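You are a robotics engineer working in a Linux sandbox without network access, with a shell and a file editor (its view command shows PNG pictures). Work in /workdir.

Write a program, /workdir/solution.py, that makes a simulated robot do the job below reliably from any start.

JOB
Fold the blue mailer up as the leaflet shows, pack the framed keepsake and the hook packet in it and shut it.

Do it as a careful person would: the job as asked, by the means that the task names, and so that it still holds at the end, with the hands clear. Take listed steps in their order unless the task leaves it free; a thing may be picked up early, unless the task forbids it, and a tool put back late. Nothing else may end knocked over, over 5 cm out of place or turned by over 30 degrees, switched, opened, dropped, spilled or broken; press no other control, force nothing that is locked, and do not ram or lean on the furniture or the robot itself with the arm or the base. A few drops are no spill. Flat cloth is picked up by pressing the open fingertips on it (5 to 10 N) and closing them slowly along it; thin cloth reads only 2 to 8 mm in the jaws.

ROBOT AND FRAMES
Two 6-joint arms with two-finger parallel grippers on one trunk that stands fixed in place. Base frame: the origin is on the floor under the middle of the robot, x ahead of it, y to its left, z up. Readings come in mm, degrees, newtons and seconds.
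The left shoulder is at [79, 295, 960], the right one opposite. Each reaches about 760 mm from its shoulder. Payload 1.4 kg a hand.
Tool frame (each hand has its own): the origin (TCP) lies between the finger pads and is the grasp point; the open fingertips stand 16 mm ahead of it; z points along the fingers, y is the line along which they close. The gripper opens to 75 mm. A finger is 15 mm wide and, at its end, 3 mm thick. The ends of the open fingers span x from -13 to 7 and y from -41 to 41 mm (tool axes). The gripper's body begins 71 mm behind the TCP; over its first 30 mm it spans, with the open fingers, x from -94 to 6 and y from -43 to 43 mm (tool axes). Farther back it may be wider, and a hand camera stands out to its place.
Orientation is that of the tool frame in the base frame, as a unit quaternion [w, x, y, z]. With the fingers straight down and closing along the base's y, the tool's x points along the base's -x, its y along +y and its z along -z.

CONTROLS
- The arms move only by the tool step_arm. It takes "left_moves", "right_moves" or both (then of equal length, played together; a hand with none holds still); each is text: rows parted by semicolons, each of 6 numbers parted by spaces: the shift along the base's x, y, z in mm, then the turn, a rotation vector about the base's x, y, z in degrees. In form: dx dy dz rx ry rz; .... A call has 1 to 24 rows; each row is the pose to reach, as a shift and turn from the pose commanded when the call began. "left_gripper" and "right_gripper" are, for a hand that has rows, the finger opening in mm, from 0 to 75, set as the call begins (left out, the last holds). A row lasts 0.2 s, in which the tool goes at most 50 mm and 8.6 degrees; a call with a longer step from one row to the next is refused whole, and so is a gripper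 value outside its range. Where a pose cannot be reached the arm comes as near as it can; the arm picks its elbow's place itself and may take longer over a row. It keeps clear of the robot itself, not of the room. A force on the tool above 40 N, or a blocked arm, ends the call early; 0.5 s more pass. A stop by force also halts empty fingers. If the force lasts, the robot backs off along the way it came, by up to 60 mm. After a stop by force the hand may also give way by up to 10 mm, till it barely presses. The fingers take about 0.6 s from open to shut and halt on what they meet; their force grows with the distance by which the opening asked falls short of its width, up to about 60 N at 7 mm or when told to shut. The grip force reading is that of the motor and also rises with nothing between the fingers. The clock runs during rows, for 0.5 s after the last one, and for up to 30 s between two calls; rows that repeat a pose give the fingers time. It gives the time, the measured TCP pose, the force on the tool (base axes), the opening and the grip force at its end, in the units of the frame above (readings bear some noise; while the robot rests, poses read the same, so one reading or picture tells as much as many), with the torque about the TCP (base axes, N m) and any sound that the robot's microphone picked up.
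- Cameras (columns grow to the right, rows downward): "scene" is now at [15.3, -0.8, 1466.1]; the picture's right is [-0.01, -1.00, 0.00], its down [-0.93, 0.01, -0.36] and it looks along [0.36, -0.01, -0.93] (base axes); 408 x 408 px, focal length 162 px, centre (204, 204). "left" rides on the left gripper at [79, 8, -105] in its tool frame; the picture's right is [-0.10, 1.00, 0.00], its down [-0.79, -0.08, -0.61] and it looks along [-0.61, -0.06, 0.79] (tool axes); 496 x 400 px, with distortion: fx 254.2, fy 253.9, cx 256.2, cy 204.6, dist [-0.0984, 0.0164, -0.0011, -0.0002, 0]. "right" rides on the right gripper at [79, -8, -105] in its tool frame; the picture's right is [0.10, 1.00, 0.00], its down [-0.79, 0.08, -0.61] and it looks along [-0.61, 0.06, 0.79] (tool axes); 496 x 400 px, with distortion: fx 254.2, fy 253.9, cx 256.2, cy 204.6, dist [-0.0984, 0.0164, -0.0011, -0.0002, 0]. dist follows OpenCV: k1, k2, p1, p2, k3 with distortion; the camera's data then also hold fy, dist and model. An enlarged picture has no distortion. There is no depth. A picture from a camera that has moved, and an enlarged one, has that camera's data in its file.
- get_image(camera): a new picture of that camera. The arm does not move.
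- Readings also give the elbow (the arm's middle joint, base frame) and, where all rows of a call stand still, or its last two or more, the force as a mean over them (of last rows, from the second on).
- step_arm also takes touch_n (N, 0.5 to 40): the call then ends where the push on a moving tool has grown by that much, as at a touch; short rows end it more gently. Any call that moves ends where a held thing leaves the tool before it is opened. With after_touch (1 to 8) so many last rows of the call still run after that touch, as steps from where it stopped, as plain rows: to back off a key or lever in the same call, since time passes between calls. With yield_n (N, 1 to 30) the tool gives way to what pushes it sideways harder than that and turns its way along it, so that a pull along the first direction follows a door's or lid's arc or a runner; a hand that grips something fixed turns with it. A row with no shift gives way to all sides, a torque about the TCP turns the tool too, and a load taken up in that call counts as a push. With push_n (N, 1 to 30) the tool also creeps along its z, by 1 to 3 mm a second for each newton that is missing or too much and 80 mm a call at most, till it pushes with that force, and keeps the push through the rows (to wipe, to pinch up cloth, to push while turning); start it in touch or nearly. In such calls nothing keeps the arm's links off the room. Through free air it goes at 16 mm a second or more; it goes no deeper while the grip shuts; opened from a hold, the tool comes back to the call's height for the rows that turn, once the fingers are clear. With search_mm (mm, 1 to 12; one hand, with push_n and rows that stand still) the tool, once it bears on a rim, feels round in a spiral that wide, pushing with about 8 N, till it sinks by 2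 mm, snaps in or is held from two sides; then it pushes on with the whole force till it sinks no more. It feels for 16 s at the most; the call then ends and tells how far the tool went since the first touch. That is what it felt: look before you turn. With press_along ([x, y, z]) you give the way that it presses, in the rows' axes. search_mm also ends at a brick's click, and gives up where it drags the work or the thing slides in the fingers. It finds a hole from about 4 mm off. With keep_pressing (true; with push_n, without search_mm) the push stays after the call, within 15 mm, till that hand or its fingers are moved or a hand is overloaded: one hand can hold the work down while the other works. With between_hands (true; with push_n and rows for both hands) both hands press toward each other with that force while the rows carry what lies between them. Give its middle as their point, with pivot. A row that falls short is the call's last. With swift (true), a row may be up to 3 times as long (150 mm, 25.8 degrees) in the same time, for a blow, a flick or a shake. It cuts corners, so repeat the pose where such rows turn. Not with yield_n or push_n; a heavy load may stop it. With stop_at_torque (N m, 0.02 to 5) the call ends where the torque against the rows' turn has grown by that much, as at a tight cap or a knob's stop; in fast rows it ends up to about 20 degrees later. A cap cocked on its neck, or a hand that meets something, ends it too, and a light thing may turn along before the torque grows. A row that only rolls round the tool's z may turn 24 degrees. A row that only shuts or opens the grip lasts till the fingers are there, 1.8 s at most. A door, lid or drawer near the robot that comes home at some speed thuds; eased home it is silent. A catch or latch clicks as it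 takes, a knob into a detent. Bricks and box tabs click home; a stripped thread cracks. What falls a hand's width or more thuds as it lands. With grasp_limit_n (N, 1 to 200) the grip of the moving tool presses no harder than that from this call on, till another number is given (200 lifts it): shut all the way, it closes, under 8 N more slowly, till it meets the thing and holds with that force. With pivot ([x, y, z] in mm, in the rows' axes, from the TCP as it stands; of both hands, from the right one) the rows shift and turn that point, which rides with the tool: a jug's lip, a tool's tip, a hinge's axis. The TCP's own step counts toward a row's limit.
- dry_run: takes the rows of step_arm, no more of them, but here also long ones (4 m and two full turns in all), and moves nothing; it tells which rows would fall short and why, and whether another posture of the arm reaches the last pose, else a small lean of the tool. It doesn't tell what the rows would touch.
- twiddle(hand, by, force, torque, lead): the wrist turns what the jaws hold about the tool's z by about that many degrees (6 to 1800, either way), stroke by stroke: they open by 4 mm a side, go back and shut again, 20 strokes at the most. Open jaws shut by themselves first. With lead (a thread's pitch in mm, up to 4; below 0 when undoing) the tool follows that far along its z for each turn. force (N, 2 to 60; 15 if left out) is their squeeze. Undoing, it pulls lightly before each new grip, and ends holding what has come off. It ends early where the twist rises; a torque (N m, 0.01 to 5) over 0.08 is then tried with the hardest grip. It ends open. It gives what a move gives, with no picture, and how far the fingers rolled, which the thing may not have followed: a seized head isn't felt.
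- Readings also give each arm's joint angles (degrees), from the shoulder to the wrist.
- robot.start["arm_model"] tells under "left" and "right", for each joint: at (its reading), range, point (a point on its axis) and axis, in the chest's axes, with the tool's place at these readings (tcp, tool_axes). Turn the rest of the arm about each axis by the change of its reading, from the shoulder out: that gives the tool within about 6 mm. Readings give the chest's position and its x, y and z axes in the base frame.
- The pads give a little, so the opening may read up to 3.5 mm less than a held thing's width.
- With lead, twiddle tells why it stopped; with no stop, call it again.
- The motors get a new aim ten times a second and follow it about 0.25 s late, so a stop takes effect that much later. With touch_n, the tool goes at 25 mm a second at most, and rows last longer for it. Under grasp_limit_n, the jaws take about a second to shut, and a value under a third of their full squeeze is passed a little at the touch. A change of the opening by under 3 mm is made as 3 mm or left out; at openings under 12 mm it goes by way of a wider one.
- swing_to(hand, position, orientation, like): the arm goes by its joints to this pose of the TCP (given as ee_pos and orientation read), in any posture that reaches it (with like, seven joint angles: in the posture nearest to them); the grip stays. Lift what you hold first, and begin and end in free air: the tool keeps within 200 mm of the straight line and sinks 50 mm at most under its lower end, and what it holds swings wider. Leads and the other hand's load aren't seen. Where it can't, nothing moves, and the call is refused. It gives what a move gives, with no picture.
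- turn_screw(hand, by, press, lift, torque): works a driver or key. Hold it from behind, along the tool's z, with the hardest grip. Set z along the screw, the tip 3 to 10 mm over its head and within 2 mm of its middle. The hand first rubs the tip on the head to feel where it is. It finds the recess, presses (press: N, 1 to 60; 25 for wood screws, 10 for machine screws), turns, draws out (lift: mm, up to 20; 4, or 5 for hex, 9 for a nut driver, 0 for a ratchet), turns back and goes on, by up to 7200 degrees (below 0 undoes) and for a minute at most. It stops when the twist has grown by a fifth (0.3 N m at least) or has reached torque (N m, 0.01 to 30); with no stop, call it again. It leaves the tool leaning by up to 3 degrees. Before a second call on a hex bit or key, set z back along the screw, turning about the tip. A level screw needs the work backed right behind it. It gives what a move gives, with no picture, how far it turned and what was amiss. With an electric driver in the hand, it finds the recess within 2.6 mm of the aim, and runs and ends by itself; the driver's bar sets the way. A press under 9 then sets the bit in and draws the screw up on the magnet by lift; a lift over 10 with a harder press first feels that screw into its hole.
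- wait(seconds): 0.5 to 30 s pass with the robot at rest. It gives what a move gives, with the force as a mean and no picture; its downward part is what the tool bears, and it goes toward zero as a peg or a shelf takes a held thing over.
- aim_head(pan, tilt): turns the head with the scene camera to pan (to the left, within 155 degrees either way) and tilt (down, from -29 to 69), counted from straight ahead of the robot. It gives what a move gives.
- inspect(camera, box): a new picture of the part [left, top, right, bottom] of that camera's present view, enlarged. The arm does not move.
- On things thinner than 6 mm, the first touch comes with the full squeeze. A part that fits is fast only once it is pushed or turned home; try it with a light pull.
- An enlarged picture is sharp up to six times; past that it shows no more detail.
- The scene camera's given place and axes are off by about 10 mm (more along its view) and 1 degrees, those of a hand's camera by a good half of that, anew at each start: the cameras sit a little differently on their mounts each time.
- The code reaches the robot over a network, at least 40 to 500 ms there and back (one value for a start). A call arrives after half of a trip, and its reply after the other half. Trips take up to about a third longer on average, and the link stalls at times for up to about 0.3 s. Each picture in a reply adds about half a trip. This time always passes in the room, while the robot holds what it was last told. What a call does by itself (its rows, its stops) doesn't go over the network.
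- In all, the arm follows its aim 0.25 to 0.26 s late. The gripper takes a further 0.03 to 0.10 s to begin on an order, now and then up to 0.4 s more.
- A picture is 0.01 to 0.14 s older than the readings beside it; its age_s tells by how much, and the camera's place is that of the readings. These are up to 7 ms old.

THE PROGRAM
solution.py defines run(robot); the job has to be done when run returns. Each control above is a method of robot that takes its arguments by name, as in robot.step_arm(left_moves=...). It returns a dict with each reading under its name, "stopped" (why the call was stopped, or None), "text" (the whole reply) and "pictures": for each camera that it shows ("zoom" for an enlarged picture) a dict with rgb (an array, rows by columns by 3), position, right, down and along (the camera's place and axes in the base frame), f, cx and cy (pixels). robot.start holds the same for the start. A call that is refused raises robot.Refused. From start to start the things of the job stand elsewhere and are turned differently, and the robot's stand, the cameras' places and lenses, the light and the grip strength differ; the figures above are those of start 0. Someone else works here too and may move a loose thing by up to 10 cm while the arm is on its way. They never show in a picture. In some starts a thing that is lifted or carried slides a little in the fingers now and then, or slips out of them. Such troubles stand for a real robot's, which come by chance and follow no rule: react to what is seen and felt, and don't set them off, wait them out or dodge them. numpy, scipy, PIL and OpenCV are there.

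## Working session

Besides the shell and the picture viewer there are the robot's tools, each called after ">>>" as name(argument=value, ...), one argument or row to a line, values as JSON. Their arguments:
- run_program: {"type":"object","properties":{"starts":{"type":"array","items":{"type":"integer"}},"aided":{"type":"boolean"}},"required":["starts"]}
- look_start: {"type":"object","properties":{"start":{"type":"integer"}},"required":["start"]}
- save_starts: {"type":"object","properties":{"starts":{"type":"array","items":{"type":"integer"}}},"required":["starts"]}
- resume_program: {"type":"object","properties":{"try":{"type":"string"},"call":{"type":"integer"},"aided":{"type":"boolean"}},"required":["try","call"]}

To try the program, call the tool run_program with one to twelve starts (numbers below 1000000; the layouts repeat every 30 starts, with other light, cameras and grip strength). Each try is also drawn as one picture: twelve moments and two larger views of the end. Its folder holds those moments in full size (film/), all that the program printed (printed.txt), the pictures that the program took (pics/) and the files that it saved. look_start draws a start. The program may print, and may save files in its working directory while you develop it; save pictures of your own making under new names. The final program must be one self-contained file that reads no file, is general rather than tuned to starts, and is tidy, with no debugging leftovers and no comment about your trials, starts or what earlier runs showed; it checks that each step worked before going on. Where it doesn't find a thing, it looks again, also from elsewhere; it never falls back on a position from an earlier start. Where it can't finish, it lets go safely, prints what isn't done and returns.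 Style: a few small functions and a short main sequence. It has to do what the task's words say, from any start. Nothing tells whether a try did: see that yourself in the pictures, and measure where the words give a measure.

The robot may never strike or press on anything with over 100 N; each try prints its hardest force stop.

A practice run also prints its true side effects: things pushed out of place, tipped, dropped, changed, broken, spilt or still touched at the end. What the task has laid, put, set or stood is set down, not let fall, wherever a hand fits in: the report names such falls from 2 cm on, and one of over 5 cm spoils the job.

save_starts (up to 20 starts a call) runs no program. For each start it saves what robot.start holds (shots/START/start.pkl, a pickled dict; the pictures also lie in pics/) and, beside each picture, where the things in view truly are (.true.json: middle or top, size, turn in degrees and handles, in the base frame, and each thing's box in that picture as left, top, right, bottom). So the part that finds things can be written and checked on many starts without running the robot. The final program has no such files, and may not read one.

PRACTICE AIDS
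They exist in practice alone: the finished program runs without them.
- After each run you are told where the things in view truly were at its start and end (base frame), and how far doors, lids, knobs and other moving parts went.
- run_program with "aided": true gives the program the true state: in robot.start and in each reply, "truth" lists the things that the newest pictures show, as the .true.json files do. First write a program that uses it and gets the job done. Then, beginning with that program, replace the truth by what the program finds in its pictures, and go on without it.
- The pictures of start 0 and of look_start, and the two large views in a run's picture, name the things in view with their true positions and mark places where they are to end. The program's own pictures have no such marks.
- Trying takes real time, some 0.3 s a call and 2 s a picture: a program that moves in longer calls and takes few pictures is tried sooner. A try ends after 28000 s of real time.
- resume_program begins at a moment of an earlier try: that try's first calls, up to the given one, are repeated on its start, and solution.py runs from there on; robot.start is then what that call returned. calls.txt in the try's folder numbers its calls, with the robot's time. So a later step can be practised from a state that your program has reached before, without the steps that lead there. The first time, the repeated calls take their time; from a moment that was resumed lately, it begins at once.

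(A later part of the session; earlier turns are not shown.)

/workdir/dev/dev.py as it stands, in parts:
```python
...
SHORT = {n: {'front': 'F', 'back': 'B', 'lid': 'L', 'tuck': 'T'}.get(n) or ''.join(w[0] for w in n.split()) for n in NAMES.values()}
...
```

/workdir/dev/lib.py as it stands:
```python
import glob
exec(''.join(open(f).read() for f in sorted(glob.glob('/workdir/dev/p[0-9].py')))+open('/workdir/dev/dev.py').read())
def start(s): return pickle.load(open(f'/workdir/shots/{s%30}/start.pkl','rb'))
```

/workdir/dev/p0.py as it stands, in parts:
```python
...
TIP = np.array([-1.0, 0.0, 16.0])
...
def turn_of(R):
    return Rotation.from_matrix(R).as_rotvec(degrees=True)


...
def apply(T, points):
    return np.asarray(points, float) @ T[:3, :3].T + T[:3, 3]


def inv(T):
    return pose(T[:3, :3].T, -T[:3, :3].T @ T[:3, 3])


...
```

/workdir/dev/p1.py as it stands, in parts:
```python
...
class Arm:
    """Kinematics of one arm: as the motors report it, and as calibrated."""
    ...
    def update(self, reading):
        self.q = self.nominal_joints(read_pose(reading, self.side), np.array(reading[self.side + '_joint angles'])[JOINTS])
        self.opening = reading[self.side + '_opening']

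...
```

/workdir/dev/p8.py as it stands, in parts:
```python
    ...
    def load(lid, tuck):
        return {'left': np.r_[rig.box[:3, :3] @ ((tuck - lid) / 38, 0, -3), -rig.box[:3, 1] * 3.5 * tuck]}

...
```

View /tmp/m.png

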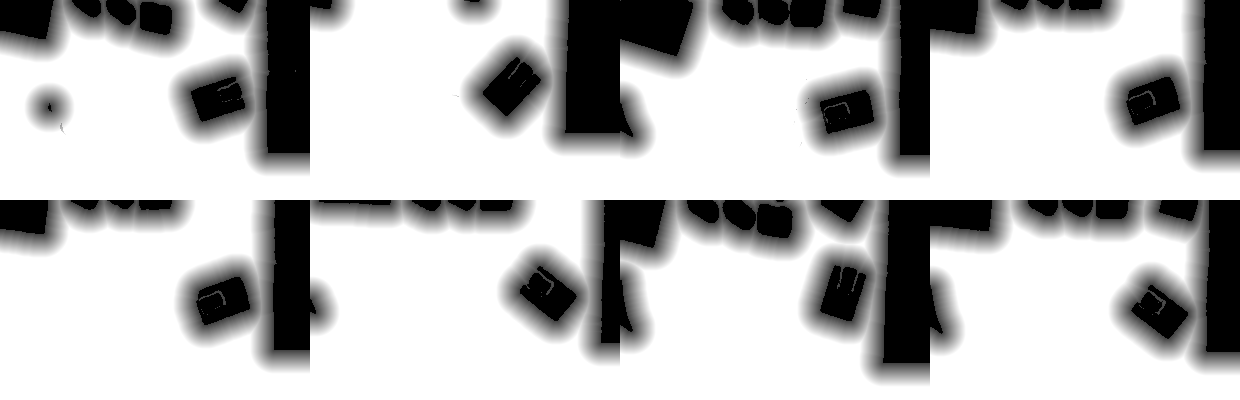

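>>> run_program(
  starts=[42,52,41,56,44,30],
  aided=true,
)

```text
start 42: the program ran to its end; ended at 55 s after 32 calls; force stops 0; side effects: none; picture: runs/040_start42/film.png
truly, at the start (base frame, mm): blue mailer middle [490.0, 264.0, 741.0], turned -101.0 degrees; framed keepsake middle [572.0, -207.0, 754.0], turned -129.0 degrees; blue mailer inside top [494.0, 263.0, 743.0], turned -101.0 degrees; hook packet middle [496.0, -135.0, 754.0], turned -138.0 degrees; blue mailer right front ear middle [377.0, 155.0, 741.0], turned to -0.0 degrees (shut 90.0, open 0.0); blue mailer front wall middle [400.0, 280.0, 741.0], turned to 0.0 degrees (shut 90.0, open 0.0); blue mailer right outer wall middle [465.0, 132.0, 741.0], turned to 0.0 degrees (shut 90.0, open 0.0); blue mailer right wall top middle [459.0, 99.0, 741.0], turned to 0.0 degrees (shut 90.0, open 0.0); blue mailer right inner wall middle [453.0, 66.0, 741.0], turned to 0.0 degrees (shut 90.0, open 0.0); blue mailer left front ear middle [424.0, 405.0, 741.0], turned to -0.0 degrees (shut 90.0, open 0.0); blue mailer right back ear middle [556.0, 122.0, 741.0], turned to 0.0 degrees (shut 90.0, open 0.0); blue mailer back wall middle [580.0, 247.0, 741.0], turned to -0.0 degrees (shut 90.0, open 0.0); blue mailer left outer wall middle [514.0, 395.0, 741.0], turned to 0.0 degrees (shut 90.0, open 0.0); blue mailer left wall top middle [521.0, 429.0, 741.0], turned to 0.0 degrees (shut 90.0, open 0.0); blue mailer left inner wall middle [527.0, 461.0, 741.0], turned to 0.0 degrees (shut 90.0, open 0.0); blue mailer right lid wing middle [649.0, 117.0, 741.0], turned to 0.0 degrees (shut 90.0, open 0.0)
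truly, at the end (base frame, mm): blue mailer middle [490.0, 264.0, 741.0], turned -101.0 degrees; framed keepsake middle [572.0, -207.0, 754.0], turned -129.0 degrees; blue mailer inside top [494.0, 263.0, 743.0], turned -101.0 degrees; hook packet middle [496.0, -135.0, 754.0], turned -138.0 degrees; blue mailer left front ear middle [424.0, 405.0, 741.0], turned to -0.0 degrees (shut 90.0, open 0.0); blue mailer front wall middle [400.0, 280.0, 741.0], turned to 0.0 degrees (shut 90.0, open 0.0); blue mailer left wall top middle [521.0, 429.0, 741.0], turned to 0.0 degrees (shut 90.0, open 0.0); blue mailer left inner wall middle [527.0, 461.0, 741.0], turned to 0.0 degrees (shut 90.0, open 0.0); blue mailer left outer wall middle [514.0, 395.0, 741.0], turned to 0.0 degrees (shut 90.0, open 0.0); blue mailer left back ear middle [602.0, 372.0, 741.0], turned to 0.0 degrees (shut 90.0, open 0.0); blue mailer right front ear middle [377.0, 155.0, 741.0], turned to -0.0 degrees (shut 90.0, open 0.0); blue mailer back wall middle [580.0, 247.0, 741.0], turned to -0.0 degrees (shut 90.0, open 0.0); blue mailer right outer wall middle [465.0, 132.0, 741.0], turned to 0.0 degrees (shut 90.0, open 0.0); goods board middle [540.0, -176.0, 743.0], turned -133.0 degrees
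truly, parts that move: blue mailer right front ear turns from 90 (shut) to 0 (open) degrees: -0 at the start, -0 to -0 on the way, -0 at the end; blue mailer front wall turns from 90 (shut) to 0 (open) degrees: 0 at the start, 0 to 0 on the way, 0 at the end; blue mailer right outer wall turns from 90 (shut) to 0 (open) degrees: 0 at the start, 0 to 0 on the way, 0 at the end; blue mailer right wall top turns from 90 (shut) to 0 (open) degrees: 0 at the start, 0 to 0 on the way, 0 at the end; blue mailer right inner wall turns from 90 (shut) to 0 (open) degrees: 0 at the start, 0 to 0 on the way, 0 at the end; blue mailer left front ear turns from 90 (shut) to 0 (open) degrees: -0 at the start, -0 to -0 on the way, -0 at the end; blue mailer right back ear turns from 90 (shut) to 0 (open) degrees: 0 at the start, 0 to 0 on the way, 0 at the end; blue mailer back wall turns from 90 (shut) to 0 (open) degrees: -0 at the start, -0 to -0 on the way, -0 at the end

start 52: the program ran to its end; ended at 54 s after 32 calls; force stops 0; side effects: none; picture: runs/040_start52/film.png
truly, at the start (base frame, mm): blue mailer middle [414.0, 246.0, 741.0], turned -110.0 degrees; framed keepsake middle [422.0, -157.0, 754.0], turned 128.0 degrees; blue mailer inside top [418.0, 245.0, 743.0], turned -110.0 degrees; hook packet middle [510.0, -99.0, 754.0], turned 119.0 degrees; blue mailer front wall middle [328.0, 277.0, 741.0], turned to 0.0 degrees (shut 90.0, open 0.0); blue mailer right front ear middle [286.0, 157.0, 741.0], turned to -0.0 degrees (shut 90.0, open 0.0); blue mailer right outer wall middle [369.0, 120.0, 741.0], turned to 0.0 degrees (shut 90.0, open 0.0); blue mailer right wall top middle [357.0, 88.0, 741.0], turned to 0.0 degrees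 (shut 90.0, open 0.0); blue mailer right inner wall middle [346.0, 57.0, 741.0], turned to 0.0 degrees (shut 90.0, open 0.0); blue mailer back wall middle [501.0, 215.0, 741.0], turned to -0.0 degrees (shut 90.0, open 0.0); blue mailer right back ear middle [456.0, 95.0, 741.0], turned to 0.0 degrees (shut 90.0, open 0.0); blue mailer left front ear middle [372.0, 396.0, 741.0], turned to -0.0 degrees (shut 90.0, open 0.0); blue mailer left outer wall middle [460.0, 372.0, 741.0], turned to 0.0 degrees (shut 90.0, open 0.0); blue mailer left wall top middle [471.0, 404.0, 741.0], turned to 0.0 degrees (shut 90.0, open 0.0); blue mailer left back ear middle [543.0, 335.0, 741.0], turned to 0.0 degrees (shut 90.0, open 0.0); blue mailer lid middle [586.0, 184.0, 741.0], turned to -0.0 degrees (shut 90.0, open 0.0)
truly, at the end (base frame, mm): blue mailer middle [414.0, 246.0, 741.0], turned -110.0 degrees; framed keepsake middle [422.0, -157.0, 754.0], turned 128.0 degrees; blue mailer inside top [418.0, 245.0, 743.0], turned -110.0 degrees; hook packet middle [510.0, -99.0, 754.0], turned 119.0 degrees; blue mailer left front ear middle [372.0, 396.0, 741.0], turned to -0.0 degrees (shut 90.0, open 0.0); blue mailer left inner wall middle [483.0, 435.0, 741.0], turned to 0.0 degrees (shut 90.0, open 0.0); blue mailer left wall top middle [471.0, 404.0, 741.0], turned to 0.0 degrees (shut 90.0, open 0.0); blue mailer left outer wall middle [460.0, 372.0, 741.0], turned to 0.0 degrees (shut 90.0, open 0.0); blue mailer front wall middle [328.0, 277.0, 741.0], turned to 0.0 degrees (shut 90.0, open 0.0); blue mailer left back ear middle [543.0, 335.0, 741.0], turned to 0.0 degrees (shut 90.0, open 0.0); blue mailer right front ear middle [286.0, 157.0, 741.0], turned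 to -0.0 degrees (shut 90.0, open 0.0); blue mailer back wall middle [501.0, 215.0, 741.0], turned to -0.0 degrees (shut 90.0, open 0.0); blue mailer right outer wall middle [369.0, 120.0, 741.0], turned to 0.0 degrees (shut 90.0, open 0.0); blue mailer left lid wing middle [626.0, 291.0, 741.0], turned to 0.0 degrees (shut 90.0, open 0.0)
truly, parts that move: blue mailer front wall turns from 90 (shut) to 0 (open) degrees: 0 at the start, 0 to 0 on the way, 0 at the end; blue mailer right front ear turns from 90 (shut) to 0 (open) degrees: -0 at the start, -0 to -0 on the way, -0 at the end; blue mailer right outer wall turns from 90 (shut) to 0 (open) degrees: 0 at the start, 0 to 0 on the way, 0 at the end; blue mailer right wall top turns from 90 (shut) to 0 (open) degrees: 0 at the start, 0 to 0 on the way, 0 at the end; blue mailer right inner wall turns from 90 (shut) to 0 (open) degrees: 0 at the start, 0 to 0 on the way, 0 at the end; blue mailer back wall turns from 90 (shut) to 0 (open) degrees: -0 at the start, -0 to -0 on the way, -0 at the end; blue mailer right back ear turns from 90 (shut) to 0 (open) degrees: 0 at the start, 0 to 0 on the way, 0 at the end; blue mailer left front ear turns from 90 (shut) to 0 (open) degrees: -0 at the start, -0 to -0 on the way, -0 at the end

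start 41: the program ran to its end; ended at 974 s after 424 calls; force stops 1, the hardest at 53 N; side effects: none; picture: runs/040_start41/film.png
truly, at the start (base frame, mm): blue mailer middle [321.0, 7.0, 741.0], turned -100.0 degrees; framed keepsake middle [424.0, -310.0, 754.0], turned -73.0 degrees; blue mailer inside top [324.0, 6.0, 743.0], turned -100.0 degrees; hook packet middle [322.0, -334.0, 754.0], turned -82.0 degrees; blue mailer front wall middle [230.0, 23.0, 741.0], turned to 0.0 degrees (shut 90.0, open 0.0); blue mailer right inner wall middle [286.0, -191.0, 741.0], turned to 0.0 degrees (shut 90.0, open 0.0); blue mailer right wall top middle [292.0, -158.0, 741.0], turned to 0.0 degrees (shut 90.0, open 0.0); goods board middle [381.0, -320.0, 743.0], turned -77.0 degrees; blue mailer right front ear middle [209.0, -103.0, 741.0], turned to -0.0 degrees (shut 90.0, open 0.0); blue mailer right outer wall middle [298.0, -125.0, 741.0], turned to 0.0 degrees (shut 90.0, open 0.0); blue mailer right back ear middle [388.0, -134.0, 741.0], turned to 0.0 degrees (shut 90.0, open 0.0); blue mailer back wall middle [411.0, -9.0, 741.0], turned to -0.0 degrees (shut 90.0, open 0.0); blue mailer left front ear middle [253.0, 148.0, 741.0], turned to -0.0 degrees (shut 90.0, open 0.0); blue mailer left outer wall middle [344.0, 139.0, 741.0], turned to 0.0 degrees (shut 90.0, open 0.0); blue mailer left wall top middle [349.0, 173.0, 741.0], turned to 0.0 degrees (shut 90.0, open 0.0); blue mailer right lid wing middle [482.0, -137.0, 741.0], turned to 0.0 degrees (shut 90.0, open 0.0)
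truly, at the end (base frame, mm): blue mailer middle [388.0, 94.0, 741.0], turned -89.0 degrees; framed keepsake middle [424.0, -310.0, 754.0], turned -73.0 degrees; blue mailer inside top [392.0, 94.0, 743.0], turned -89.0 degrees; hook packet middle [322.0, -334.0, 754.0], turned -82.0 degrees; goods board middle [381.0, -320.0, 743.0], turned -77.0 degrees; blue mailer left lid wing middle [449.0, 210.0, 864.0], turned to 0.7 degrees (shut 90.0, open 0.0); blue mailer left wall top middle [387.0, 194.0, 803.0], turned to 80.4 degrees (shut 90.0, open 0.0); blue mailer left front ear middle [352.0, 193.0, 771.0], turned to 89.5 degrees (shut 90.0, open 0.0); blue mailer left outer wall middle [387.0, 197.0, 772.0], turned to 89.6 degrees (shut 90.0, open 0.0); blue mailer left inner wall middle [387.0, 190.0, 774.0], turned to 98.8 degrees (shut 90.0, open 0.0); blue mailer left back ear middle [421.0, 195.0, 771.0], turned to 89.5 degrees (shut 90.0, open 0.0); blue mailer front wall middle [326.0, 93.0, 772.0], turned to 89.2 degrees (shut 90.0, open 0.0); blue mailer tuck flap middle [452.0, 95.0, 949.0], turned to -0.0 degrees (shut 90.0, open 0.0)
truly, parts that move: blue mailer front wall turns from 90 (shut) to 0 (open) degrees: 0 at the start, 0 to 137.6 on the way, 89.2 at the end; blue mailer right inner wall turns from 90 (shut) to 0 (open) degrees: 0 at the start, 0 to 110.9 on the way, 98.9 at the end; blue mailer right wall top turns from 90 (shut) to 0 (open) degrees: 0 at the start, 0 to 93.8 on the way, 80.3 at the end; blue mailer right front ear turns from 90 (shut) to 0 (open) degrees: -0 at the start, -4.4 to 144.9 on the way, 89.5 at the end; blue mailer right outer wall turns from 90 (shut) to 0 (open) degrees: 0 at the start, 0 to 90.8 on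 the way, 89.6 at the end; blue mailer right back ear turns from 90 (shut) to 0 (open) degrees: 0 at the start, -16.2 to 149.7 on the way, 89.5 at the end; blue mailer back wall turns from 90 (shut) to 0 (open) degrees: -0 at the start, -0.3 to 143.4 on the way, 89.2 at the end; blue mailer left front ear turns from 90 (shut) to 0 (open) degrees: -0 at the start, -4.2 to 146.1 on the way, 89.5 at the end

start 56: the program ran to its end; ended at 1124 s after 420 calls; force stops 1, the hardest at 40 N; side effects: none; picture: runs/040_start56/film.png
truly, at the start (base frame, mm): blue mailer middle [461.0, 68.0, 741.0], turned -56.0 degrees; framed keepsake middle [586.0, -284.0, 754.0], turned -103.0 degrees; blue mailer inside top [465.0, 70.0, 743.0], turned -56.0 degrees; hook packet middle [486.0, -254.0, 754.0], turned -112.0 degrees; blue mailer left front ear middle [315.0, 123.0, 741.0], turned to -0.0 degrees (shut 90.0, open 0.0); blue mailer left outer wall middle [387.0, 179.0, 741.0], turned to 0.0 degrees (shut 90.0, open 0.0); blue mailer left wall top middle [368.0, 207.0, 741.0], turned to 0.0 degrees (shut 90.0, open 0.0); blue mailer front wall middle [385.0, 17.0, 741.0], turned to 0.0 degrees (shut 90.0, open 0.0); blue mailer left inner wall middle [350.0, 235.0, 741.0], turned to 0.0 degrees (shut 90.0, open 0.0); blue mailer left back ear middle [466.0, 224.0, 741.0], turned to 0.0 degrees (shut 90.0, open 0.0); blue mailer back wall middle [538.0, 119.0, 741.0], turned to -0.0 degrees (shut 90.0, open 0.0); blue mailer right front ear middle [456.0, -89.0, 741.0], turned to -0.0 degrees (shut 90.0, open 0.0); blue mailer right outer wall middle [536.0, -44.0, 741.0], turned to 0.0 degrees (shut 90.0, open 0.0); blue mailer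 left lid wing middle [551.0, 265.0, 741.0], turned to 0.0 degrees (shut 90.0, open 0.0); blue mailer right wall top middle [554.0, -72.0, 741.0], turned to 0.0 degrees (shut 90.0, open 0.0); blue mailer lid middle [613.0, 169.0, 741.0], turned to -0.0 degrees (shut 90.0, open 0.0)
truly, at the end (base frame, mm): blue mailer middle [406.0, 92.0, 741.0], turned -89.0 degrees; framed keepsake middle [586.0, -284.0, 754.0], turned -103.0 degrees; blue mailer inside top [410.0, 92.0, 743.0], turned -89.0 degrees; hook packet middle [486.0, -254.0, 754.0], turned -112.0 degrees; blue mailer left wall top middle [405.0, 192.0, 803.0], turned to 82.6 degrees (shut 90.0, open 0.0); blue mailer left lid wing middle [468.0, 207.0, 864.0], turned to 0.6 degrees (shut 90.0, open 0.0); blue mailer left front ear middle [371.0, 192.0, 771.0], turned to 89.5 degrees (shut 90.0, open 0.0); blue mailer left outer wall middle [405.0, 195.0, 772.0], turned to 89.6 degrees (shut 90.0, open 0.0); blue mailer left inner wall middle [405.0, 188.0, 773.0], turned to 96.7 degrees (shut 90.0, open 0.0); blue mailer left back ear middle [439.0, 192.0, 771.0], turned to 89.5 degrees (shut 90.0, open 0.0); goods board middle [543.0, -271.0, 743.0], turned -107.0 degrees; blue mailer front wall middle [344.0, 91.0, 772.0], turned to 89.3 degrees (shut 90.0, open 0.0)
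truly, parts that move: blue mailer left front ear turns from 90 (shut) to 0 (open) degrees: -0 at the start, -22 to 146.8 on the way, 89.5 at the end; blue mailer left outer wall turns from 90 (shut) to 0 (open) degrees: 0 at the start, 0 to 90.4 on the way, 89.6 at the end; blue mailer left wall top turns from 90 (shut) to 0 (open) degrees: 0 at the start, 0 to 99.7 on the way, 82.6 at the end; blue mailer front wall turns from 90 (shut) to 0 (open) degrees: 0 at the start, 0 to 145.8 on the way, 89.3 at the end; blue mailer left inner wall turns from 90 (shut) to 0 (open) degrees: 0 at the start, 0 to 109.8 on the way, 96.7 at the end; blue mailer left back ear turns from 90 (shut) to 0 (open) degrees: 0 at the start, -11.8 to 145.8 on the way, 89.5 at the end; blue mailer back wall turns from 90 (shut) to 0 (open) degrees: -0 at the start, -0 to 141.6 on the way, 89.2 at the end; blue mailer right front ear turns from 90 (shut) to 0 (open) degrees: -0 at the start, -22 to 144.3 on the way, 89.5 at the end

start 44: the program ran to its end; ended at 1019 s after 420 calls; force stops 1, the hardest at 41 N; side effects: none; picture: runs/040_start44/film.png
truly, at the start (base frame, mm): blue mailer middle [459.0, 122.0, 741.0], turned -127.0 degrees; framed keepsake middle [475.0, -233.0, 754.0], turned 18.0 degrees; blue mailer inside top [462.0, 120.0, 743.0], turned -127.0 degrees; hook packet middle [500.0, -335.0, 754.0], turned 9.0 degrees; blue mailer left front ear middle [463.0, 278.0, 741.0], turned to -0.0 degrees (shut 90.0, open 0.0); blue mailer front wall middle [385.0, 177.0, 741.0], turned to 0.0 degrees (shut 90.0, open 0.0); goods board middle [485.0, -276.0, 743.0], turned 14.0 degrees; blue mailer left outer wall middle [540.0, 229.0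, 741.0], turned to 0.0 degrees (shut 90.0, open 0.0); blue mailer left inner wall middle [580.0, 282.0, 741.0], turned to 0.0 degrees (shut 90.0, open 0.0)
truly, at the end (base frame, mm): blue mailer middle [395.0, 106.0, 741.0], turned -88.0 degrees; framed keepsake middle [475.0, -233.0, 754.0], turned 18.0 degrees; blue mailer inside top [399.0, 106.0, 743.0], turned -88.0 degrees; hook packet middle [500.0, -335.0, 754.0], turned 9.0 degrees; blue mailer left lid wing middle [454.0, 222.0, 864.0], turned to 1.2 degrees (shut 90.0, open 0.0); blue mailer left wall top middle [392.0, 206.0, 803.0], turned to 81.4 degrees (shut 90.0, open 0.0); blue mailer left front ear middle [358.0, 205.0, 771.0], turned to 89.5 degrees (shut 90.0, open 0.0); blue mailer left outer wall middle [392.0, 209.0, 772.0], turned to 89.6 degrees (shut 90.0, open 0.0); blue mailer left inner wall middle [392.0, 202.0, 774.0], turned to 97.8 degrees (shut 90.0, open 0.0); goods board middle [485.0, -276.0, 743.0], turned 14.0 degrees; blue mailer left back ear middle [427.0, 207.0, 771.0], turned to 89.5 degrees (shut 90.0, open 0.0); blue mailer front wall middle [333.0, 104.0, 772.0], turned to 89.2 degrees (shut 90.0, open 0.0); blue mailer tuck flap middle [459.0, 107.0, 949.0], turned to -0.0 degrees (shut 90.0, open 0.0); blue mailer lid middle [458.0, 107.0, 862.0], turned to 0.3 degrees (shut 90.0, open 0.0)
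truly, parts that move: blue mailer left front ear turns from 90 (shut) to 0 (open) degrees: -0 at the start, -4.4 to 146.6 on the way, 89.5 at the end; blue mailer front wall turns from 90 (shut) to 0 (open) degrees: 0 at the start, 0 to 137.7 on the way, 89.2 at the end; blue mailer left outer wall turns from 90 (shut) to 0 (open) degrees: 0 at the start, -0.4 to 90.4 on the way, 89.6 at the end; blue mailer left inner wall turns from 90 (shut) to 0 (open) degrees: 0 at the start, 0 to 107.7 on the way, 97.8 at the end; blue mailer left back ear turns from 90 (shut) to 0 (open) degrees: 0 at the start, -16.5 to 146.1 on the way, 89.5 at the end; blue mailer right front ear turns from 90 (shut) to 0 (open) degrees: -0 at the start, -7.3 to 144.1 on the way, 89.5 at the end; blue mailer back wall turns from 90 (shut) to 0 (open) degrees: -0 at the start, -0.4 to 143.3 on the way, 89.2 at the end; blue mailer right outer wall turns from 90 (shut) to 0 (open) degrees: 0 at the start, 0 to 90.8 on the way, 89.6 at the end

start 30: the program ran to its end; ended at 52 s after 32 calls; force stops 0; side effects: none; picture: runs/040_start30/film.png
truly, at the start (base frame, mm): blue mailer middle [340.0, 251.0, 741.0], turned -85.0 degrees; framed keepsake middle [439.0, -239.0, 754.0], turned 145.0 degrees; blue mailer inside top [344.0, 251.0, 743.0], turned -85.0 degrees; hook packet middle [505.0, -158.0, 754.0], turned 136.0 degrees; blue mailer back wall middle [432.0, 258.0, 741.0], turned to -0.0 degrees (shut 90.0, open 0.0); blue mailer right outer wall middle [351.0, 117.0, 741.0], turned to 0.0 degrees (shut 90.0, open 0.0); blue mailer right back ear middle [441.0, 131.0, 741.0], turned to 0.0 degrees (shut 90.0, open 0.0); blue mailer right wall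 top middle [354.0, 84.0, 741.0], turned to 0.0 degrees (shut 90.0, open 0.0); blue mailer front wall middle [249.0, 244.0, 741.0], turned to 0.0 degrees (shut 90.0, open 0.0); blue mailer right front ear middle [260.0, 117.0, 741.0], turned to -0.0 degrees (shut 90.0, open 0.0); blue mailer right inner wall middle [356.0, 51.0, 741.0], turned to 0.0 degrees (shut 90.0, open 0.0); blue mailer lid middle [522.0, 266.0, 741.0], turned to -0.0 degrees (shut 90.0, open 0.0); blue mailer right lid wing middle [532.0, 151.0, 741.0], turned to 0.0 degrees (shut 90.0, open 0.0); blue mailer left outer wall middle [330.0, 385.0, 741.0], turned to 0.0 degrees (shut 90.0, open 0.0); blue mailer left back ear middle [421.0, 385.0, 741.0], turned to 0.0 degrees (shut 90.0, open 0.0); blue mailer left front ear middle [240.0, 371.0, 741.0], turned to -0.0 degrees (shut 90.0, open 0.0)
truly, at the end (base frame, mm): blue mailer middle [340.0, 251.0, 741.0], turned -85.0 degrees; framed keepsake middle [439.0, -239.0, 754.0], turned 145.0 degrees; blue mailer inside top [344.0, 251.0, 743.0], turned -85.0 degrees; hook packet middle [505.0, -158.0, 754.0], turned 136.0 degrees; blue mailer left inner wall middle [324.0, 452.0, 741.0], turned to 0.0 degrees (shut 90.0, open 0.0); blue mailer left wall top middle [327.0, 418.0, 741.0], turned to 0.0 degrees (shut 90.0, open 0.0); blue mailer left outer wall middle [330.0, 385.0, 741.0], turned to 0.0 degrees (shut 90.0, open 0.0); blue mailer left front ear middle [240.0, 371.0, 741.0], turned to -0.0 degrees (shut 90.0, open 0.0); blue mailer left back ear middle [421.0, 385.0, 741.0], turned to 0.0 degrees (shut 90.0, open 0.0); blue mailer front wall middle [249.0, 244.0, 741.0], turned to 0.0 degrees (shut 90.0, open 0.0); blue mailer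 left lid wing middle [514.0, 380.0, 741.0], turned to 0.0 degrees (shut 90.0, open 0.0); blue mailer back wall middle [432.0, 258.0, 741.0], turned to -0.0 degrees (shut 90.0, open 0.0); goods board middle [467.0, -204.0, 743.0], turned 141.0 degrees; blue mailer lid middle [522.0, 266.0, 741.0], turned to -0.0 degrees (shut 90.0, open 0.0); blue mailer right front ear middle [260.0, 117.0, 741.0], turned to -0.0 degrees (shut 90.0, open 0.0); blue mailer right outer wall middle [351.0, 117.0, 741.0], turned to 0.0 degrees (shut 90.0, open 0.0)
truly, parts that move: blue mailer back wall turns from 90 (shut) to 0 (open) degrees: -0 at the start, -0 to -0 on the way, -0 at the end; blue mailer right outer wall turns from 90 (shut) to 0 (open) degrees: 0 at the start, 0 to 0 on the way, 0 at the end; blue mailer right back ear turns from 90 (shut) to 0 (open) degrees: 0 at the start, 0 to 0 on the way, 0 at the end; blue mailer right wall top turns from 90 (shut) to 0 (open) degrees: 0 at the start, 0 to 0 on the way, 0 at the end; blue mailer front wall turns from 90 (shut) to 0 (open) degrees: 0 at the start, 0 to 0 on the way, 0 at the end; blue mailer right front ear turns from 90 (shut) to 0 (open) degrees: -0 at the start, -0 to -0 on the way, -0 at the end; blue mailer right inner wall turns from 90 (shut) to 0 (open) degrees: 0 at the start, 0 to 0 on the way, 0 at the end; blue mailer lid turns from 90 (shut) to 0 (open) degrees: -0 at the start, -0 to -0 on the way, -0 at the end
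```

```bash
cd /workdir/runs; for s in 42 52 30; do echo "--- $s"; tail -3 040_start$s/out.txt | cut -c1-200; done; echo; cut -c1-220 040_start41/out.txt
```

```text
--- 42
    raise GiveUp(f'the {arm.side} hand cannot get a view of the mailer')
<run_path>.GiveUp: the right hand cannot get a view of the mailer
real 34 s
--- 52
    raise GiveUp(f'the {arm.side} hand cannot get a view of the mailer')
<run_path>.GiveUp: the right hand cannot get a view of the mailer
real 34 s
--- 30
    raise GiveUp(f'the {arm.side} hand cannot get a view of the mailer')
<run_path>.GiveUp: the right hand cannot get a view of the mailer
real 35 s

calibration share 0.94 [ 0.3 -0.7 -0.4 -2.7 -2.3 -2.1] [-1.1 -1.1  0.6 -0.7  0.1  0.8]
calibrated 65 [326.5   2.4 -11. ] [ 6.2 -3.5 -1. ]
#67 look bad 0.000 at [326   2 -11] moved [-0.1 -0.   0. ] err [-0.1 -0.   0. ] | 
framed keepsake miss [2.4 0.2]
hook packet miss [2.8 0.3]
position [326.3   2.4 -11. ] -> [388.  92.   0.] edge 204
#81 confirm bad 0.050 moved [-0.1 -0.4  0.1] err [-0.2 -0.4  0.1]
#89 look bad 0.000 at [370  72 -14] moved [-17.7 -19.5 -14.3] err [ 2.1 -0.1 -0.3] | 
position [370.3  72.5 -14.3] -> [388.  92.   0.] edge 204
#94 confirm bad 0.047 moved [-0.3 -0.5  0.1] err [ 1.8 -0.6 -0.2]
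#102 look bad 0.000 at [384  86 -14] moved [ -4.4  -5.7 -13.7] err [ 2.5 -0.2  0.3] | 
position [383.6  86.3 -13.7] -> [388.  92.   0.] edge 204
#106 confirm bad 0.044 moved [-0.2 -0.6  0. ] err [ 2.3 -0.9  0.3]
#114 look bad 0.000 at [384  87 -14] moved [ -4.3  -5.4 -13.6] err [ 2.5 -0.1 -0.6] | 
position [383.7  86.6 -13.6] -> [388.  92.   0.] edge 204
#120 confirm bad 0.043 moved [-0.4 -0.6  0. ] err [ 2.1 -0.7 -0.5]
#128 look bad 0.000 at [384  88 -14] moved [ -4.4  -3.9 -13.7] err [ 2.6 -0.4  0.4] | 
== raising the front wall 128
#136 squeezed | d(-3 0 1)  | l [-92.   42.4   1.5] e[-4.4  2.9 -2.4] F[-7  2 28] o64 p[  0   0 -25]
#139 prised | d(-3 0 1) F=46 | l [-78.1  41.8  23.7] e[-7.4  2.2 -2.1] F[-5  0 27] o57 p[  0   0 -25]
#144 look bad 0.000 at [388  88 -14] moved [ 4.3  0.5 -0.5] err [ 3.  -0.9 -0.1] | F=19(-1)
position [387.9  87.6 -14.1] -> [388.  92.   0.] edge 204
#148 confirm bad 0.044 moved [ 0.2 -0.3 -0.1] err [ 3.1 -1.2 -0.2]
#156 look bad 0.000 at [387  89 -14] moved [ -1.1  -3.  -14.1] err [ 2.9 -0.5 -0.1] | 
position [386.9  89.  -14.1] -> [388.  92.   0.] edge 204
#160 confirm bad 0.044 moved [ 0.1 -0.6 -0. ] err [ 2.9 -1.  -0.1]
#168 look bad 0.000 at [387  89 -14] moved [ -1.3  -2.8 -14. ] err [ 2.6 -0.3 -0. ] | 
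position [386.7  89.2 -14. ] -> [388.  92.   0.] edge 204
#172 confirm bad 0.043 moved [ 0.2 -0.5 -0.1] err [ 2.8 -0.8 -0.1]
#180 look bad 0.000 at [387  89 -14] moved [ -1.3  -2.6 -14. ] err [ 2.6 -0.1 -0. ] | 
position [386.7  89.4 -14. ] -> [388.  92.   0.] edge 204
#184 confirm bad 0.044 moved [ 0.2 -0.7 -0.1] err [ 2.8 -0.8 -0.1]
#192 look bad 0.000 at [386  90 -14] moved [ -1.6  -1.9 -14. ] err [ 3.3 -0.2  0. ] | 
== raising the front wall 192
#198 confirm bad 0.037 moved [ 0.1 -0.6 -0.2] err [ 3.4 -0.8 -0.2]
#208 pinch 2.5 | d(-2 0 0) F=90 | l [-59.   39.8  46.6] e[ 2.5 -0.7  3.2] F[-2  0  3] o2 p[2 0 1]
#217 held | d(-2 -1 11) tilt 2 z 4 F=138 lfe=-4 rfe=-4 rbe=2 ro=2 | l [-32.8  30.6  36.2] e[-13.7 -10.    8.3] F[-10  -2   7] o3 p[ 0  0 -4]
#222 look bad 0.000 at [384  93 -14] moved [-3.2  1.7  0.1] err [3.5 0.2 0.1] | F=81(-1)
position [383.7  92.5 -13.9] -> [388.  92.   0.] edge 204
#226 confirm bad 0.022 moved [ 0.6 -0.7 -0.2] err [ 4.1 -0.5 -0.1]
#228 pinch 2.5 | F=80 lfe=-1 rfe=-1 ro=0 | l [-65.7  38.4  40.9] e[ 2.2 -0.8  0.4] F[-5  2  0] o2
#233 look bad 0.000 at [388  93   0] moved [0.4 0.6 0.1] err [ 2.2 -2.9  0.1] | 
== raising the back wall 233
#237 confirm bad 0.031 moved [ 0.5 -0.7 -0.2] err [ 2.7 -3.6 -0.1]
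#239 pinch 2.6 | d(-2 3 0)  | l [-68.1  39.   41.9] e[-0.  -0.6  0.5] F[1 1 3] o3
#248 pinch 2.0 | d(-3 11 -8) tilt 12 z 35 lo=2 lr=4 li=4? rbe=19 | r [  77.3 -121.2   68.7] e[-0.6 -0.  -0.8] F[-12  -1   2] o2
#260 held | d(-9 13 2) tilt 10 z 11 B=143 lbe=-17 rbe=-16 ro=2 | r [  29.  -111.4   45.3] e[-2.5  4.7  7. ] F[ 0 -2  6] o2 p[ 0  0 -2]
#262 opened | d(-14 20 -3) B=97 lbe=-6 rbe=-2 ro=0 rw=2 | r [  45.  -116.6   43.3] e[ 1.9 -0.3  1.4] F[-4  0  3] o60
#266 look bad 0.000 at [377 112  -4] moved [-11.8  19.6  -3.7] err [ 2.6 -1.8 -0.6] | F=80(-1) B=84(+1?) L=-1(-1) lfe=-1(+0) lbe=-5(+0) rfe=-1(+0?) rbe=-3(-1?)
position [376.6 112.3  -3.6] -> [396.  92.   0.] edge 204
#271 confirm bad 0.065 moved [ 0.2 -0.3 -0.1] err [ 2.9 -2.2 -0.7]
#273 pinch 2.6 | tilt 1 z 2 F=78 B=83 lo=0 lr=1 li=1 | l [-66.3  38.5  41.1] e[ 2.1 -0.7  0.7] F[-1  1 -4] o3
#278 look bad 0.007 at [397  91   0] moved [ 0.9 -1.   0.2] err [ 2.7 -2.6  0.2] | 
== folding the right ears in 278
#283 confirm bad 0.054 moved [ 0.2 -0.6 -0. ] err [ 2.9 -3.2  0.2]
#291 held | d(-3 3 0) B=74 rbe=150 | r [ 39.6 -62.2  24. ] e[4.7 3.5 7. ] F[-3 -4  3] o0 p[1 1 0]
#298 held | d(-3 3 0) F=77 rfe=145 rbe=89 | r [-40.1 -65.6  19.8] e[-3.8  0.1  0.7] F[-4 -4  3] o0 p[-1  1  0]
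#304 look bad 0.011 at [397  91   0] moved [ 0.4  0.2 -0.2] err [ 2.1 -2.3  0. ] | F=76(-1) B=75(+1?) rfe=82(-4?) rbe=88(+0?)
== folding the left ears in 304
#310 confirm bad 0.056 moved [0.1 0.2 0. ] err [ 2.2 -2.1  0.1]
#318 held | d(-2 2 0) lbe=145 rfe=86 | l [41.6 65.5 24.9] e[ 3.6 -0.2  3.6] F[-5  2  4] o0 p[ 1 -1  0]
#325 held | d(-2 2 0) lfe=146 lbe=86 | l [-41.3  67.1  19.5] e[-3.6  1.4 -1.4] F[1 1 2] o0 p[-1 -1  0]
#331 look bad 0.015 at [397  92   0] moved [0.1 0.4 0.1] err [ 2.1 -1.9  0.1] | F=75(-1) B=73(+0?) lfe=88(+2) lbe=87(+1)
== raising the side walls 331
#335 confirm bad 0.078 moved [-0.  -0.3  0. ] err [ 2.1 -2.2  0.1]
#337 pinch 2.6 | tilt 1 z 1 F=74 lfe=87 | l [-69.5  36.8  41.7] e[ 1.9 -2.4  2. ] F[-4  4  2] o3
#339 held | d(-3 32 0) tilt 45 z 73 lo=45 | l [-71.2  85.9  73.7] e[ 0.2 -0.1  0.5] F[-3 -2  3] o3 p[ 0  0 -2]
#342 held | d(0 -27 2) tilt 44 z 73 lo=22 ro=44 | l [-71.7 -31.4 130.2] e[-0.3 -0.9  1.6] F[-4  8  3] o3 p[ 0  0 -2]
#347 look bad 0.013 at [396  89   0] moved [-1.2 -3.  -0.3] err [ 3.  -1.9 -0.2] | F=75(-1) B=73(+1?) lo=21(-1) ro=21(-1?)
== locking the right wall 347
#352 confirm bad 0.063 moved [ 0.1 -0.6  0.1] err [ 3.  -2.5 -0.1]
#357 nudged | d(-2 2 0) B=89 ro=22 | r [ 70.4 -86.7  40.9] e[ 0.4 -0.8 -0.6] F[ 4  0 -2] o0 p[-1  0  0]
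#362 nudged | d(-2 2 0) F=91 B=84 | r [-63.3 -85.2  42.1] e[-3.3  0.8  0.1] F[-6 -4  3] o0 p[1 0 0]
   STOP 376 stopped in row 3 (right hand): the held thing left the tool; the commanded pose is now the measured one
   NOTE 385 heard: click, click
   STOP 386 stopped in row 2 (right hand): the force on the tool passed its limit at 53 N (the readings are from after the stop); the commanded pose is now the measured one
#390 clicked True | d(-2 2 0) F=88 B=88 rfe=90 ro=90 rr=80? ri=99
#395 look bad 0.000 at [396  88   0] moved [ 0.1 -0.6 -0.1] err [ 2.  -2.5 -0.4] | L=0(+0?)
== locking the left wall 395
#399 confirm bad 0.047 moved [0.1 0.3 0. ] err [ 2.2 -2.2 -0.4]
   NOTE 417 heard: click, click
#419 clicked True | d(-2 2 0) F=89 B=89 lfe=90 lbe=90? lo=90 lr=80? li=99
#424 look bad 0.000 at [397  88   0] moved [ 1.  -0.1  0.2] err [ 3.  -2.6 -0.2] | L=2(+2?)
END 424
real 1083 s
```

```bash
cd /workdir/runs; for s in 56 44; do echo "--- $s"; grep -v confirm 040_start$s/out.txt | grep -E "calib|miss|look|STOP|NOTE|prised|Trying|clicked|real" | cut -c1-175; done; cat > /tmp/calls.py <<'E'
exec(open('/workdir/dev/lib.py').read())
run,a,b,side=sys.argv[1],int(sys.argv[2]),int(sys.argv[3]),sys.argv[4]
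log=pickle.load(open(f'/workdir/runs/{run}/log.pkl','rb')); states,_=pickle.load(open(f'/workdir/runs/{run}/states.pkl','rb'))
for n,name,kw,r,arms in log:
    if a<=n<=b:
        st,ad,_,true,things=pickle.loads(states[n]); arm=Arm.__new__(Arm); arm.__dict__.update(ad[side]); Bi=inv(st['box'])
        print(n,name,{k[:7]:v for k,v in kw.items() if k.endswith('gripper') or 'limit' in k},apply(Bi@arm.true(),TIP),'e',apply(Bi@arm.true(),TIP)-apply(Bi@arm.goal,TIP),'rot',turn_of((Bi@arm.true())[:3,:3]@(Bi@arm.goal)[:3,:3].T),'F',np.round(r.get(side+'_ft_force',[0])),'p',np.round(arm.push[:3]),'o%.0f'%arm.opening,' '.join('%s=%d'%(SHORT[k],true[k]) for k in true if SHORT[k] in sys.argv[5:]))
E
python3 /tmp/calls.py 040_start41 375 390 right ro rr ri;  python3 /tmp/calls.py 040_start41 80 85 left
```

```text
--- 56
calibration share 0.89 [ 1.7 -2.1  0.5  0.6  1.3 -1. ] [-1.3 -0.2  0.8  2.3 -1.6 -0.1]
calibrated 62 [450.5  60.6  32.5] [-12.8  -0.2  -1.5]
#64 look bad 0.000 at [450  61  33] moved [-0.1  0.1  0. ] err [-0.1  0.1  0. ] | 
framed keepsake miss [5.5 0.6]
hook packet miss [1.1 0.5]
#88 look bad 0.000 at [411  77  24] moved [ 23.5 -15.3  24.5] err [ 0.6 -0.8 -0.1] | 
#100 look bad 0.000 at [401  80  22] moved [ 13.  -11.7  22. ] err [ 0.5 -0.7  0.4] | 
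#112 look bad 0.000 at [399  81  21] moved [ 11.  -11.   21.4] err [ 0.4 -0.9 -0.1] | 
#124 look bad 0.000 at [395  83  21] moved [ 7.  -9.3 20.7] err [ 0.7 -0.5  0.1] | 
#134 prised | d(-3 2 0) F=52 | l [-78.   44.5  23.8] e[-7.2  4.9 -1.9] F[-3  1 27] o57 p[  0   0 -25]
#139 look bad 0.000 at [396  84  20] moved [ 1.9  0.9 -0.5] err [ 1.  -1.3  0.7] | F=24(-1?)
#151 look bad 0.000 at [392  86  20] moved [ 3.9 -6.2 19.5] err [ 1.5 -0.9 -0. ] | 
#164 look bad 0.000 at [390  87  19] moved [ 2.  -5.4 19.2] err [ 1.6 -1.4  0.7] | 
#176 look bad 0.000 at [390  87  19] moved [ 1.6 -5.2 19.1] err [ 1.2 -1.1  0.6] | 
#188 look bad 0.000 at [389  87  19] moved [ 1.3 -5.1 19.1] err [ 1.  -0.9  0.6] | 
#219 look bad 0.001 at [386  93  20] moved [-1.5  6.9  0.8] err [ 2.2 -1.1  0.4] | F=86(+0?) lfe=0(+10) rfe=0(+10?)
#231 look bad 0.001 at [388  93   1] moved [-0.1  0.6  0.7] err [ 2.6 -4.7  0.1] | lfe=0(+10) rfe=0(+10?)
#261 look bad 0.000 at [368  96  -5] moved [-19.5   4.1  -6.1] err [ 4.6 -4.8  0.1] | F=83(-1) B=83(+1?) L=-1(-1) lfe=-6(+0) lbe=-1(+0) rfe=-6(+1?) rbe=-4(+0?)
#272 look bad 0.000 at [396  89  -1] moved [-0.1 -2.9 -0.5] err [ 4.7 -5.4 -0.1] | 
#297 look bad 0.012 at [396  89  -1] moved [ 0.1  0.1 -0.1] err [ 3.8 -4.3 -0.1] | F=80(-1) B=73(+1?) rfe=83(-3?) rbe=86(+0?)
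#323 look bad 0.016 at [396  89   0] moved [ 0.1 -0.1  0.1] err [ 2.9 -4.4 -0. ] | F=81(+0) B=72(+1?) lfe=89(+2) lbe=88(+2)
#339 look bad 0.014 at [395  87  -1] moved [-0.8 -1.8 -0.2] err [ 4.2 -5.3  0.8] | F=80(-1) B=72(+1?) lo=20(-2) ro=21(-1?)
   STOP 367 stopped in row 5 (right hand): the held thing left the tool; the commanded pose is now the measured one
   NOTE 376 heard: click, click
   STOP 377 stopped in row 2 (left hand): the force on the tool passed its limit at 40 N (the readings are from after the stop); the commanded pose is now the measured one
#381 clicked True | d(-3 4 -1) F=88 B=88 rfe=90 rbe=90? ro=90 rr=83? ri=96
#386 look bad 0.000 at [396  86  -1] moved [ 1.  -1.1 -0.1] err [ 3.2 -5.4  0.7] | L=0(+0?)
   NOTE 413 heard: click, click
#415 clicked True | d(-3 5 0) F=89 B=89 lfe=90 lbe=90? lo=90 lr=83? li=97
#420 look bad 0.000 at [397  86  -1] moved [ 1.  -0.1  0.2] err [ 4.  -5.3 -0.1] | L=2(+2?)
real 1185 s
--- 44
calibration share 0.92 [-0.7 -0.6  0.5 -1.6 -0.4  0.7] [ 0.8 -1.7  1.1 -2.6  1.6 -0.1]
calibrated 62 [463.7 120.8 -36.9] [4.5 1.9 0.1]
#64 look bad 0.000 at [463 121 -37] moved [-0.3 -0.3 -0. ] err [-0.3 -0.3 -0. ] | 
framed keepsake miss [2.7 0.4]
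hook packet miss [1.  0.4]
#87 look bad 0.000 at [400 119 -28] moved [ 17.7  14.8 -27.7] err [ 0.3 -0.7  0.2] | 
#100 look bad 0.000 at [381 114 -25] moved [ -1.1   9.7 -25.3] err [-0.4 -1.3  0.6] | 
#113 look bad 0.000 at [381 113 -25] moved [ -0.8   9.3 -25.1] err [-0.  -1.6 -0.2] | 
#125 look bad 0.000 at [382 113 -25] moved [ -0.4   8.8 -24.8] err [ 0.2 -1.   0.1] | 
#138 prised | F=42 | l [-77.7  41.   20.5] e[-6.9  1.4 -5.3] F[-4  0 25] o57 p[  0   0 -25]
#143 look bad 0.000 at [388 110 -25] moved [ 6.5  0.4 -0.6] err [ 0.4 -1.2  0.5] | F=16(-2)
#155 look bad 0.000 at [379 112 -24] moved [ -3.1   8.1 -24.1] err [ 0.8 -1.6 -0.2] | 
#167 look bad 0.000 at [380 112 -24] moved [ -2.3   7.6 -23.6] err [ 0.4 -1.3  0.2] | 
#179 look bad 0.000 at [380 111 -23] moved [ -1.9   7.2 -23.4] err [ 0.9 -1.5  0.5] | 
#192 look bad 0.000 at [381 110 -23] moved [ -1.1   6.1 -22.9] err [ 0.7 -1.7 -0. ] | 
#222 look bad 0.000 at [378 115 -22] moved [-4.3  3.6  0.4] err [ 1.1 -1.5  0.4] | F=81(-1)
#233 look bad 0.000 at [383 106   1] moved [0.7 2.4 0.8] err [ 1.2 -3.5  0.7] | 
#263 look bad 0.000 at [375 126  -2] moved [-7.8 20.  -3.2] err [ 1.2 -3.3  0.4] | F=80(-1) B=84(+1) L=-1(-1) lfe=-1(+0) lbe=-6(-1) rfe=-1(+1?) rbe=-3(-1?)
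#274 look bad 0.000 at [398 107   1] moved [0.3 2.8 1.3] err [ 1.8 -3.2  0.2] | 
#299 look bad 0.000 at [399 107   1] moved [ 0.3  0.  -0.1] err [ 1.1 -3.2  0. ] | F=75(-1) B=74(+1?) rfe=85(-1?) rbe=90(+1?)
#324 look bad 0.000 at [399 107   1] moved [0.2 0.3 0.1] err [ 1.2 -2.9  0.2] | F=75(-1) B=73(+1?) lfe=89(+2) lbe=88(+2)
#340 look bad 0.000 at [400 104   2] moved [ 1.6 -2.7  0.5] err [ 1.8 -3.7 -0.3] | F=74(-1) B=74(+1?) lo=21(-1) ro=20(-2?)
   STOP 379 stopped in row 2 (left hand): the force on the tool passed its limit at 41 N (the readings are from after the stop); the commanded pose is now the measured one
#383 clicked True | d(-2 3 -1) F=88 B=88 rfe=90 ro=90 rr=80? ri=100
#388 look bad 0.000 at [400 104   2] moved [-0.1 -0.7 -0.2] err [ 1.8 -3.3  0.5] | L=0(+0)
   NOTE 413 heard: click, click
#415 clicked True | d(-1 3 -1) F=89 B=89 lfe=90 lbe=90? lo=90 lr=81? li=98
#420 look bad 0.000 at [402 104   2] moved [1.4 0.3 0.3] err [ 2.1 -4.  -0.2] | L=3(+2)
real 1120 s
375 step_arm {'right_g': np.float64(40.48299860865095)} [  0.4 -85.5  37.2] e [ 6.4 -0.8  8. ] rot [-0.4 -1.5  0.1] F [-2. -4.  4.] p [0. 0. 0.] o41 ri=45 rr=89 ro=88
376 step_arm {'right_g': 26} [  0.8 -92.5  29.8] e [ 6.8 -0.5  7.8] rot [-0.5 -1.5 -0.4] F [-1.  0.  1.] p [ 0.  0. -3.] o26 ri=63 rr=92 ro=90
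377 swing_to {} [  0.9 -92.5  29.9] e [ 6.9 -0.5  7.9] rot [-0.5 -1.5 -0.4] F [ 0. -0.  1.] p [ 0.  0. -3.] o26 ri=63 rr=92 ro=89
378 swing_to {} [  1.2 -92.8  29.9] e [ 7.2 -0.8  7.9] rot [-0.4 -1.5 -0.5] F [-2. -1.  1.] p [ 0.  0. -3.] o26 ri=63 rr=92 ro=89
379 step_arm {} [  1.3 -92.8  30. ] e [ 7.3 -0.8  8. ] rot [-0.4 -1.5 -0.5] F [-0. -0. -0.] p [ 0.  0. -3.] o26 ri=63 rr=92 ro=89
380 step_arm {'right_g': 26} [ -1.1 -93.6  21. ] e [ 4.9 -1.6 -1. ] rot [-0.2 -1.2 -0.3] F [0. 1. 5.] p [ 0.  0. -3.] o26 ri=66 rr=93 ro=89
381 step_arm {'grasp_l': 45, 'right_g': 0} [  -1.4 -100.8   21.8] e [ 4.6 -0.8 -3.2] rot [ 0.3 -0.5 -0.4] F [ 7.  6. -4.] p [0. 0. 0.] o8 ri=110 rr=69 ro=90
382 step_arm {'grasp_l': 200, 'right_g': 14} [ -7.8 -99.7  25.3] e [-1.8  0.3  0.3] rot [0.1 0.2 0.2] F [ 3.  3. -2.] p [0. 0. 0.] o14 ri=107 rr=69 ro=89
383 step_arm {'grasp_l': 12, 'right_g': 0} [  -7.6 -100.2   24.4] e [-1.6 -0.2 -0.6] rot [-0.1  0.2  0.3] F [-4. -4.  1.] p [0. 0. 0.] o9 ri=110 rr=70 ro=89
384 step_arm {} [  -6.9 -102.3   22.9] e [-0.9 -2.3  1.9] rot [-0.2  0.4 -0.3] F [-3. -2. 12.] p [ 0.  0. -8.] o9 ri=109 rr=71 ro=89
385 step_arm {} [  -8.9 -101.6   16.9] e [-2.9 -1.6 -4.1] rot [-0.4  0.2  0.2] F [-2. -2. 17.] p [  0.   0. -14.] o10 ri=100 rr=80 ro=90
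386 step_arm {'grasp_l': 200, 'right_g': 20} [ -12.8 -106.4    7. ] e [ -6.8  -6.4 -18. ] rot [-1.5  1.1  0.1] F [-1.  0.  3.] p [0. 0. 0.] o20 ri=99 rr=80 ro=89
387 swing_to {} [ -12.7 -106.3    7.2] e [ -6.7  -6.3 -17.8] rot [-1.4  1.1 -0.1] F [-2. -0.  3.] p [0. 0. 0.] o20 ri=99 rr=80 ro=89
388 swing_to {} [ -12.5 -106.5    7.3] e [ 0.2 -0.2  0.1] rot [-0.  0. -0.] F [-1.  0.  4.] p [0. 0. 0.] o20 ri=99 rr=80 ro=89
389 step_arm {} [ -12.3 -106.3    7.4] e [ 0.4 -0.1  0.2] rot [0.1 0.  0. ] F [ 0. -1.  0.] p [0. 0. 0.] o20 ri=99 rr=80 ro=89
390 step_arm {} [  -8.8 -240.4  170. ] e [ 1.2 -0.4  0. ] rot [-0.3 -0.4  0.2] F [ 1.  1. -3.] p [0. 0. 0.] o20 ri=98 rr=80 ro=89
80 wait {} [14.9 -0.3 16.4] e [-0.5  1.1 -0.7] rot [-0.  -0.3  0.2] F [ 1. -1.  2.] p [0. 0. 0.] o70 
81 inspect {} [14.9 -0.3 16.4] e [-0.5  1.1 -0.7] rot [-0.  -0.3  0.2] F [0] p [0. 0. 0.] o70 
82 step_arm {} [11.8  0.4  5.1] e [-3.6  1.8  0. ] rot [ 0.4  0.7 -0.5] F [-1.  1.  8.] p [ 0.  0. -4.] o70 
83 step_arm {} [12.   0.7  4.7] e [-3.3  2.1 -0.3] rot [ 0.6  0.6 -0.3] F [-3.  6. 13.] p [ 0.  0. -8.] o70 
84 step_arm {} [17.4  9.6  5.6] e [-2.3  0.8  0.6] rot [ 0.1  0.4 -0.2] F [-0. -6.  6.] p [ 2.  3. -8.] o70 
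85 step_arm {} [ 57.9 102.1   5.6] e [-0.9  0.9  0.6] rot [ 0.2 -0.1 -0.4] F [ 1. -6.  7.] p [ 2.  3. -8.] o70 
```

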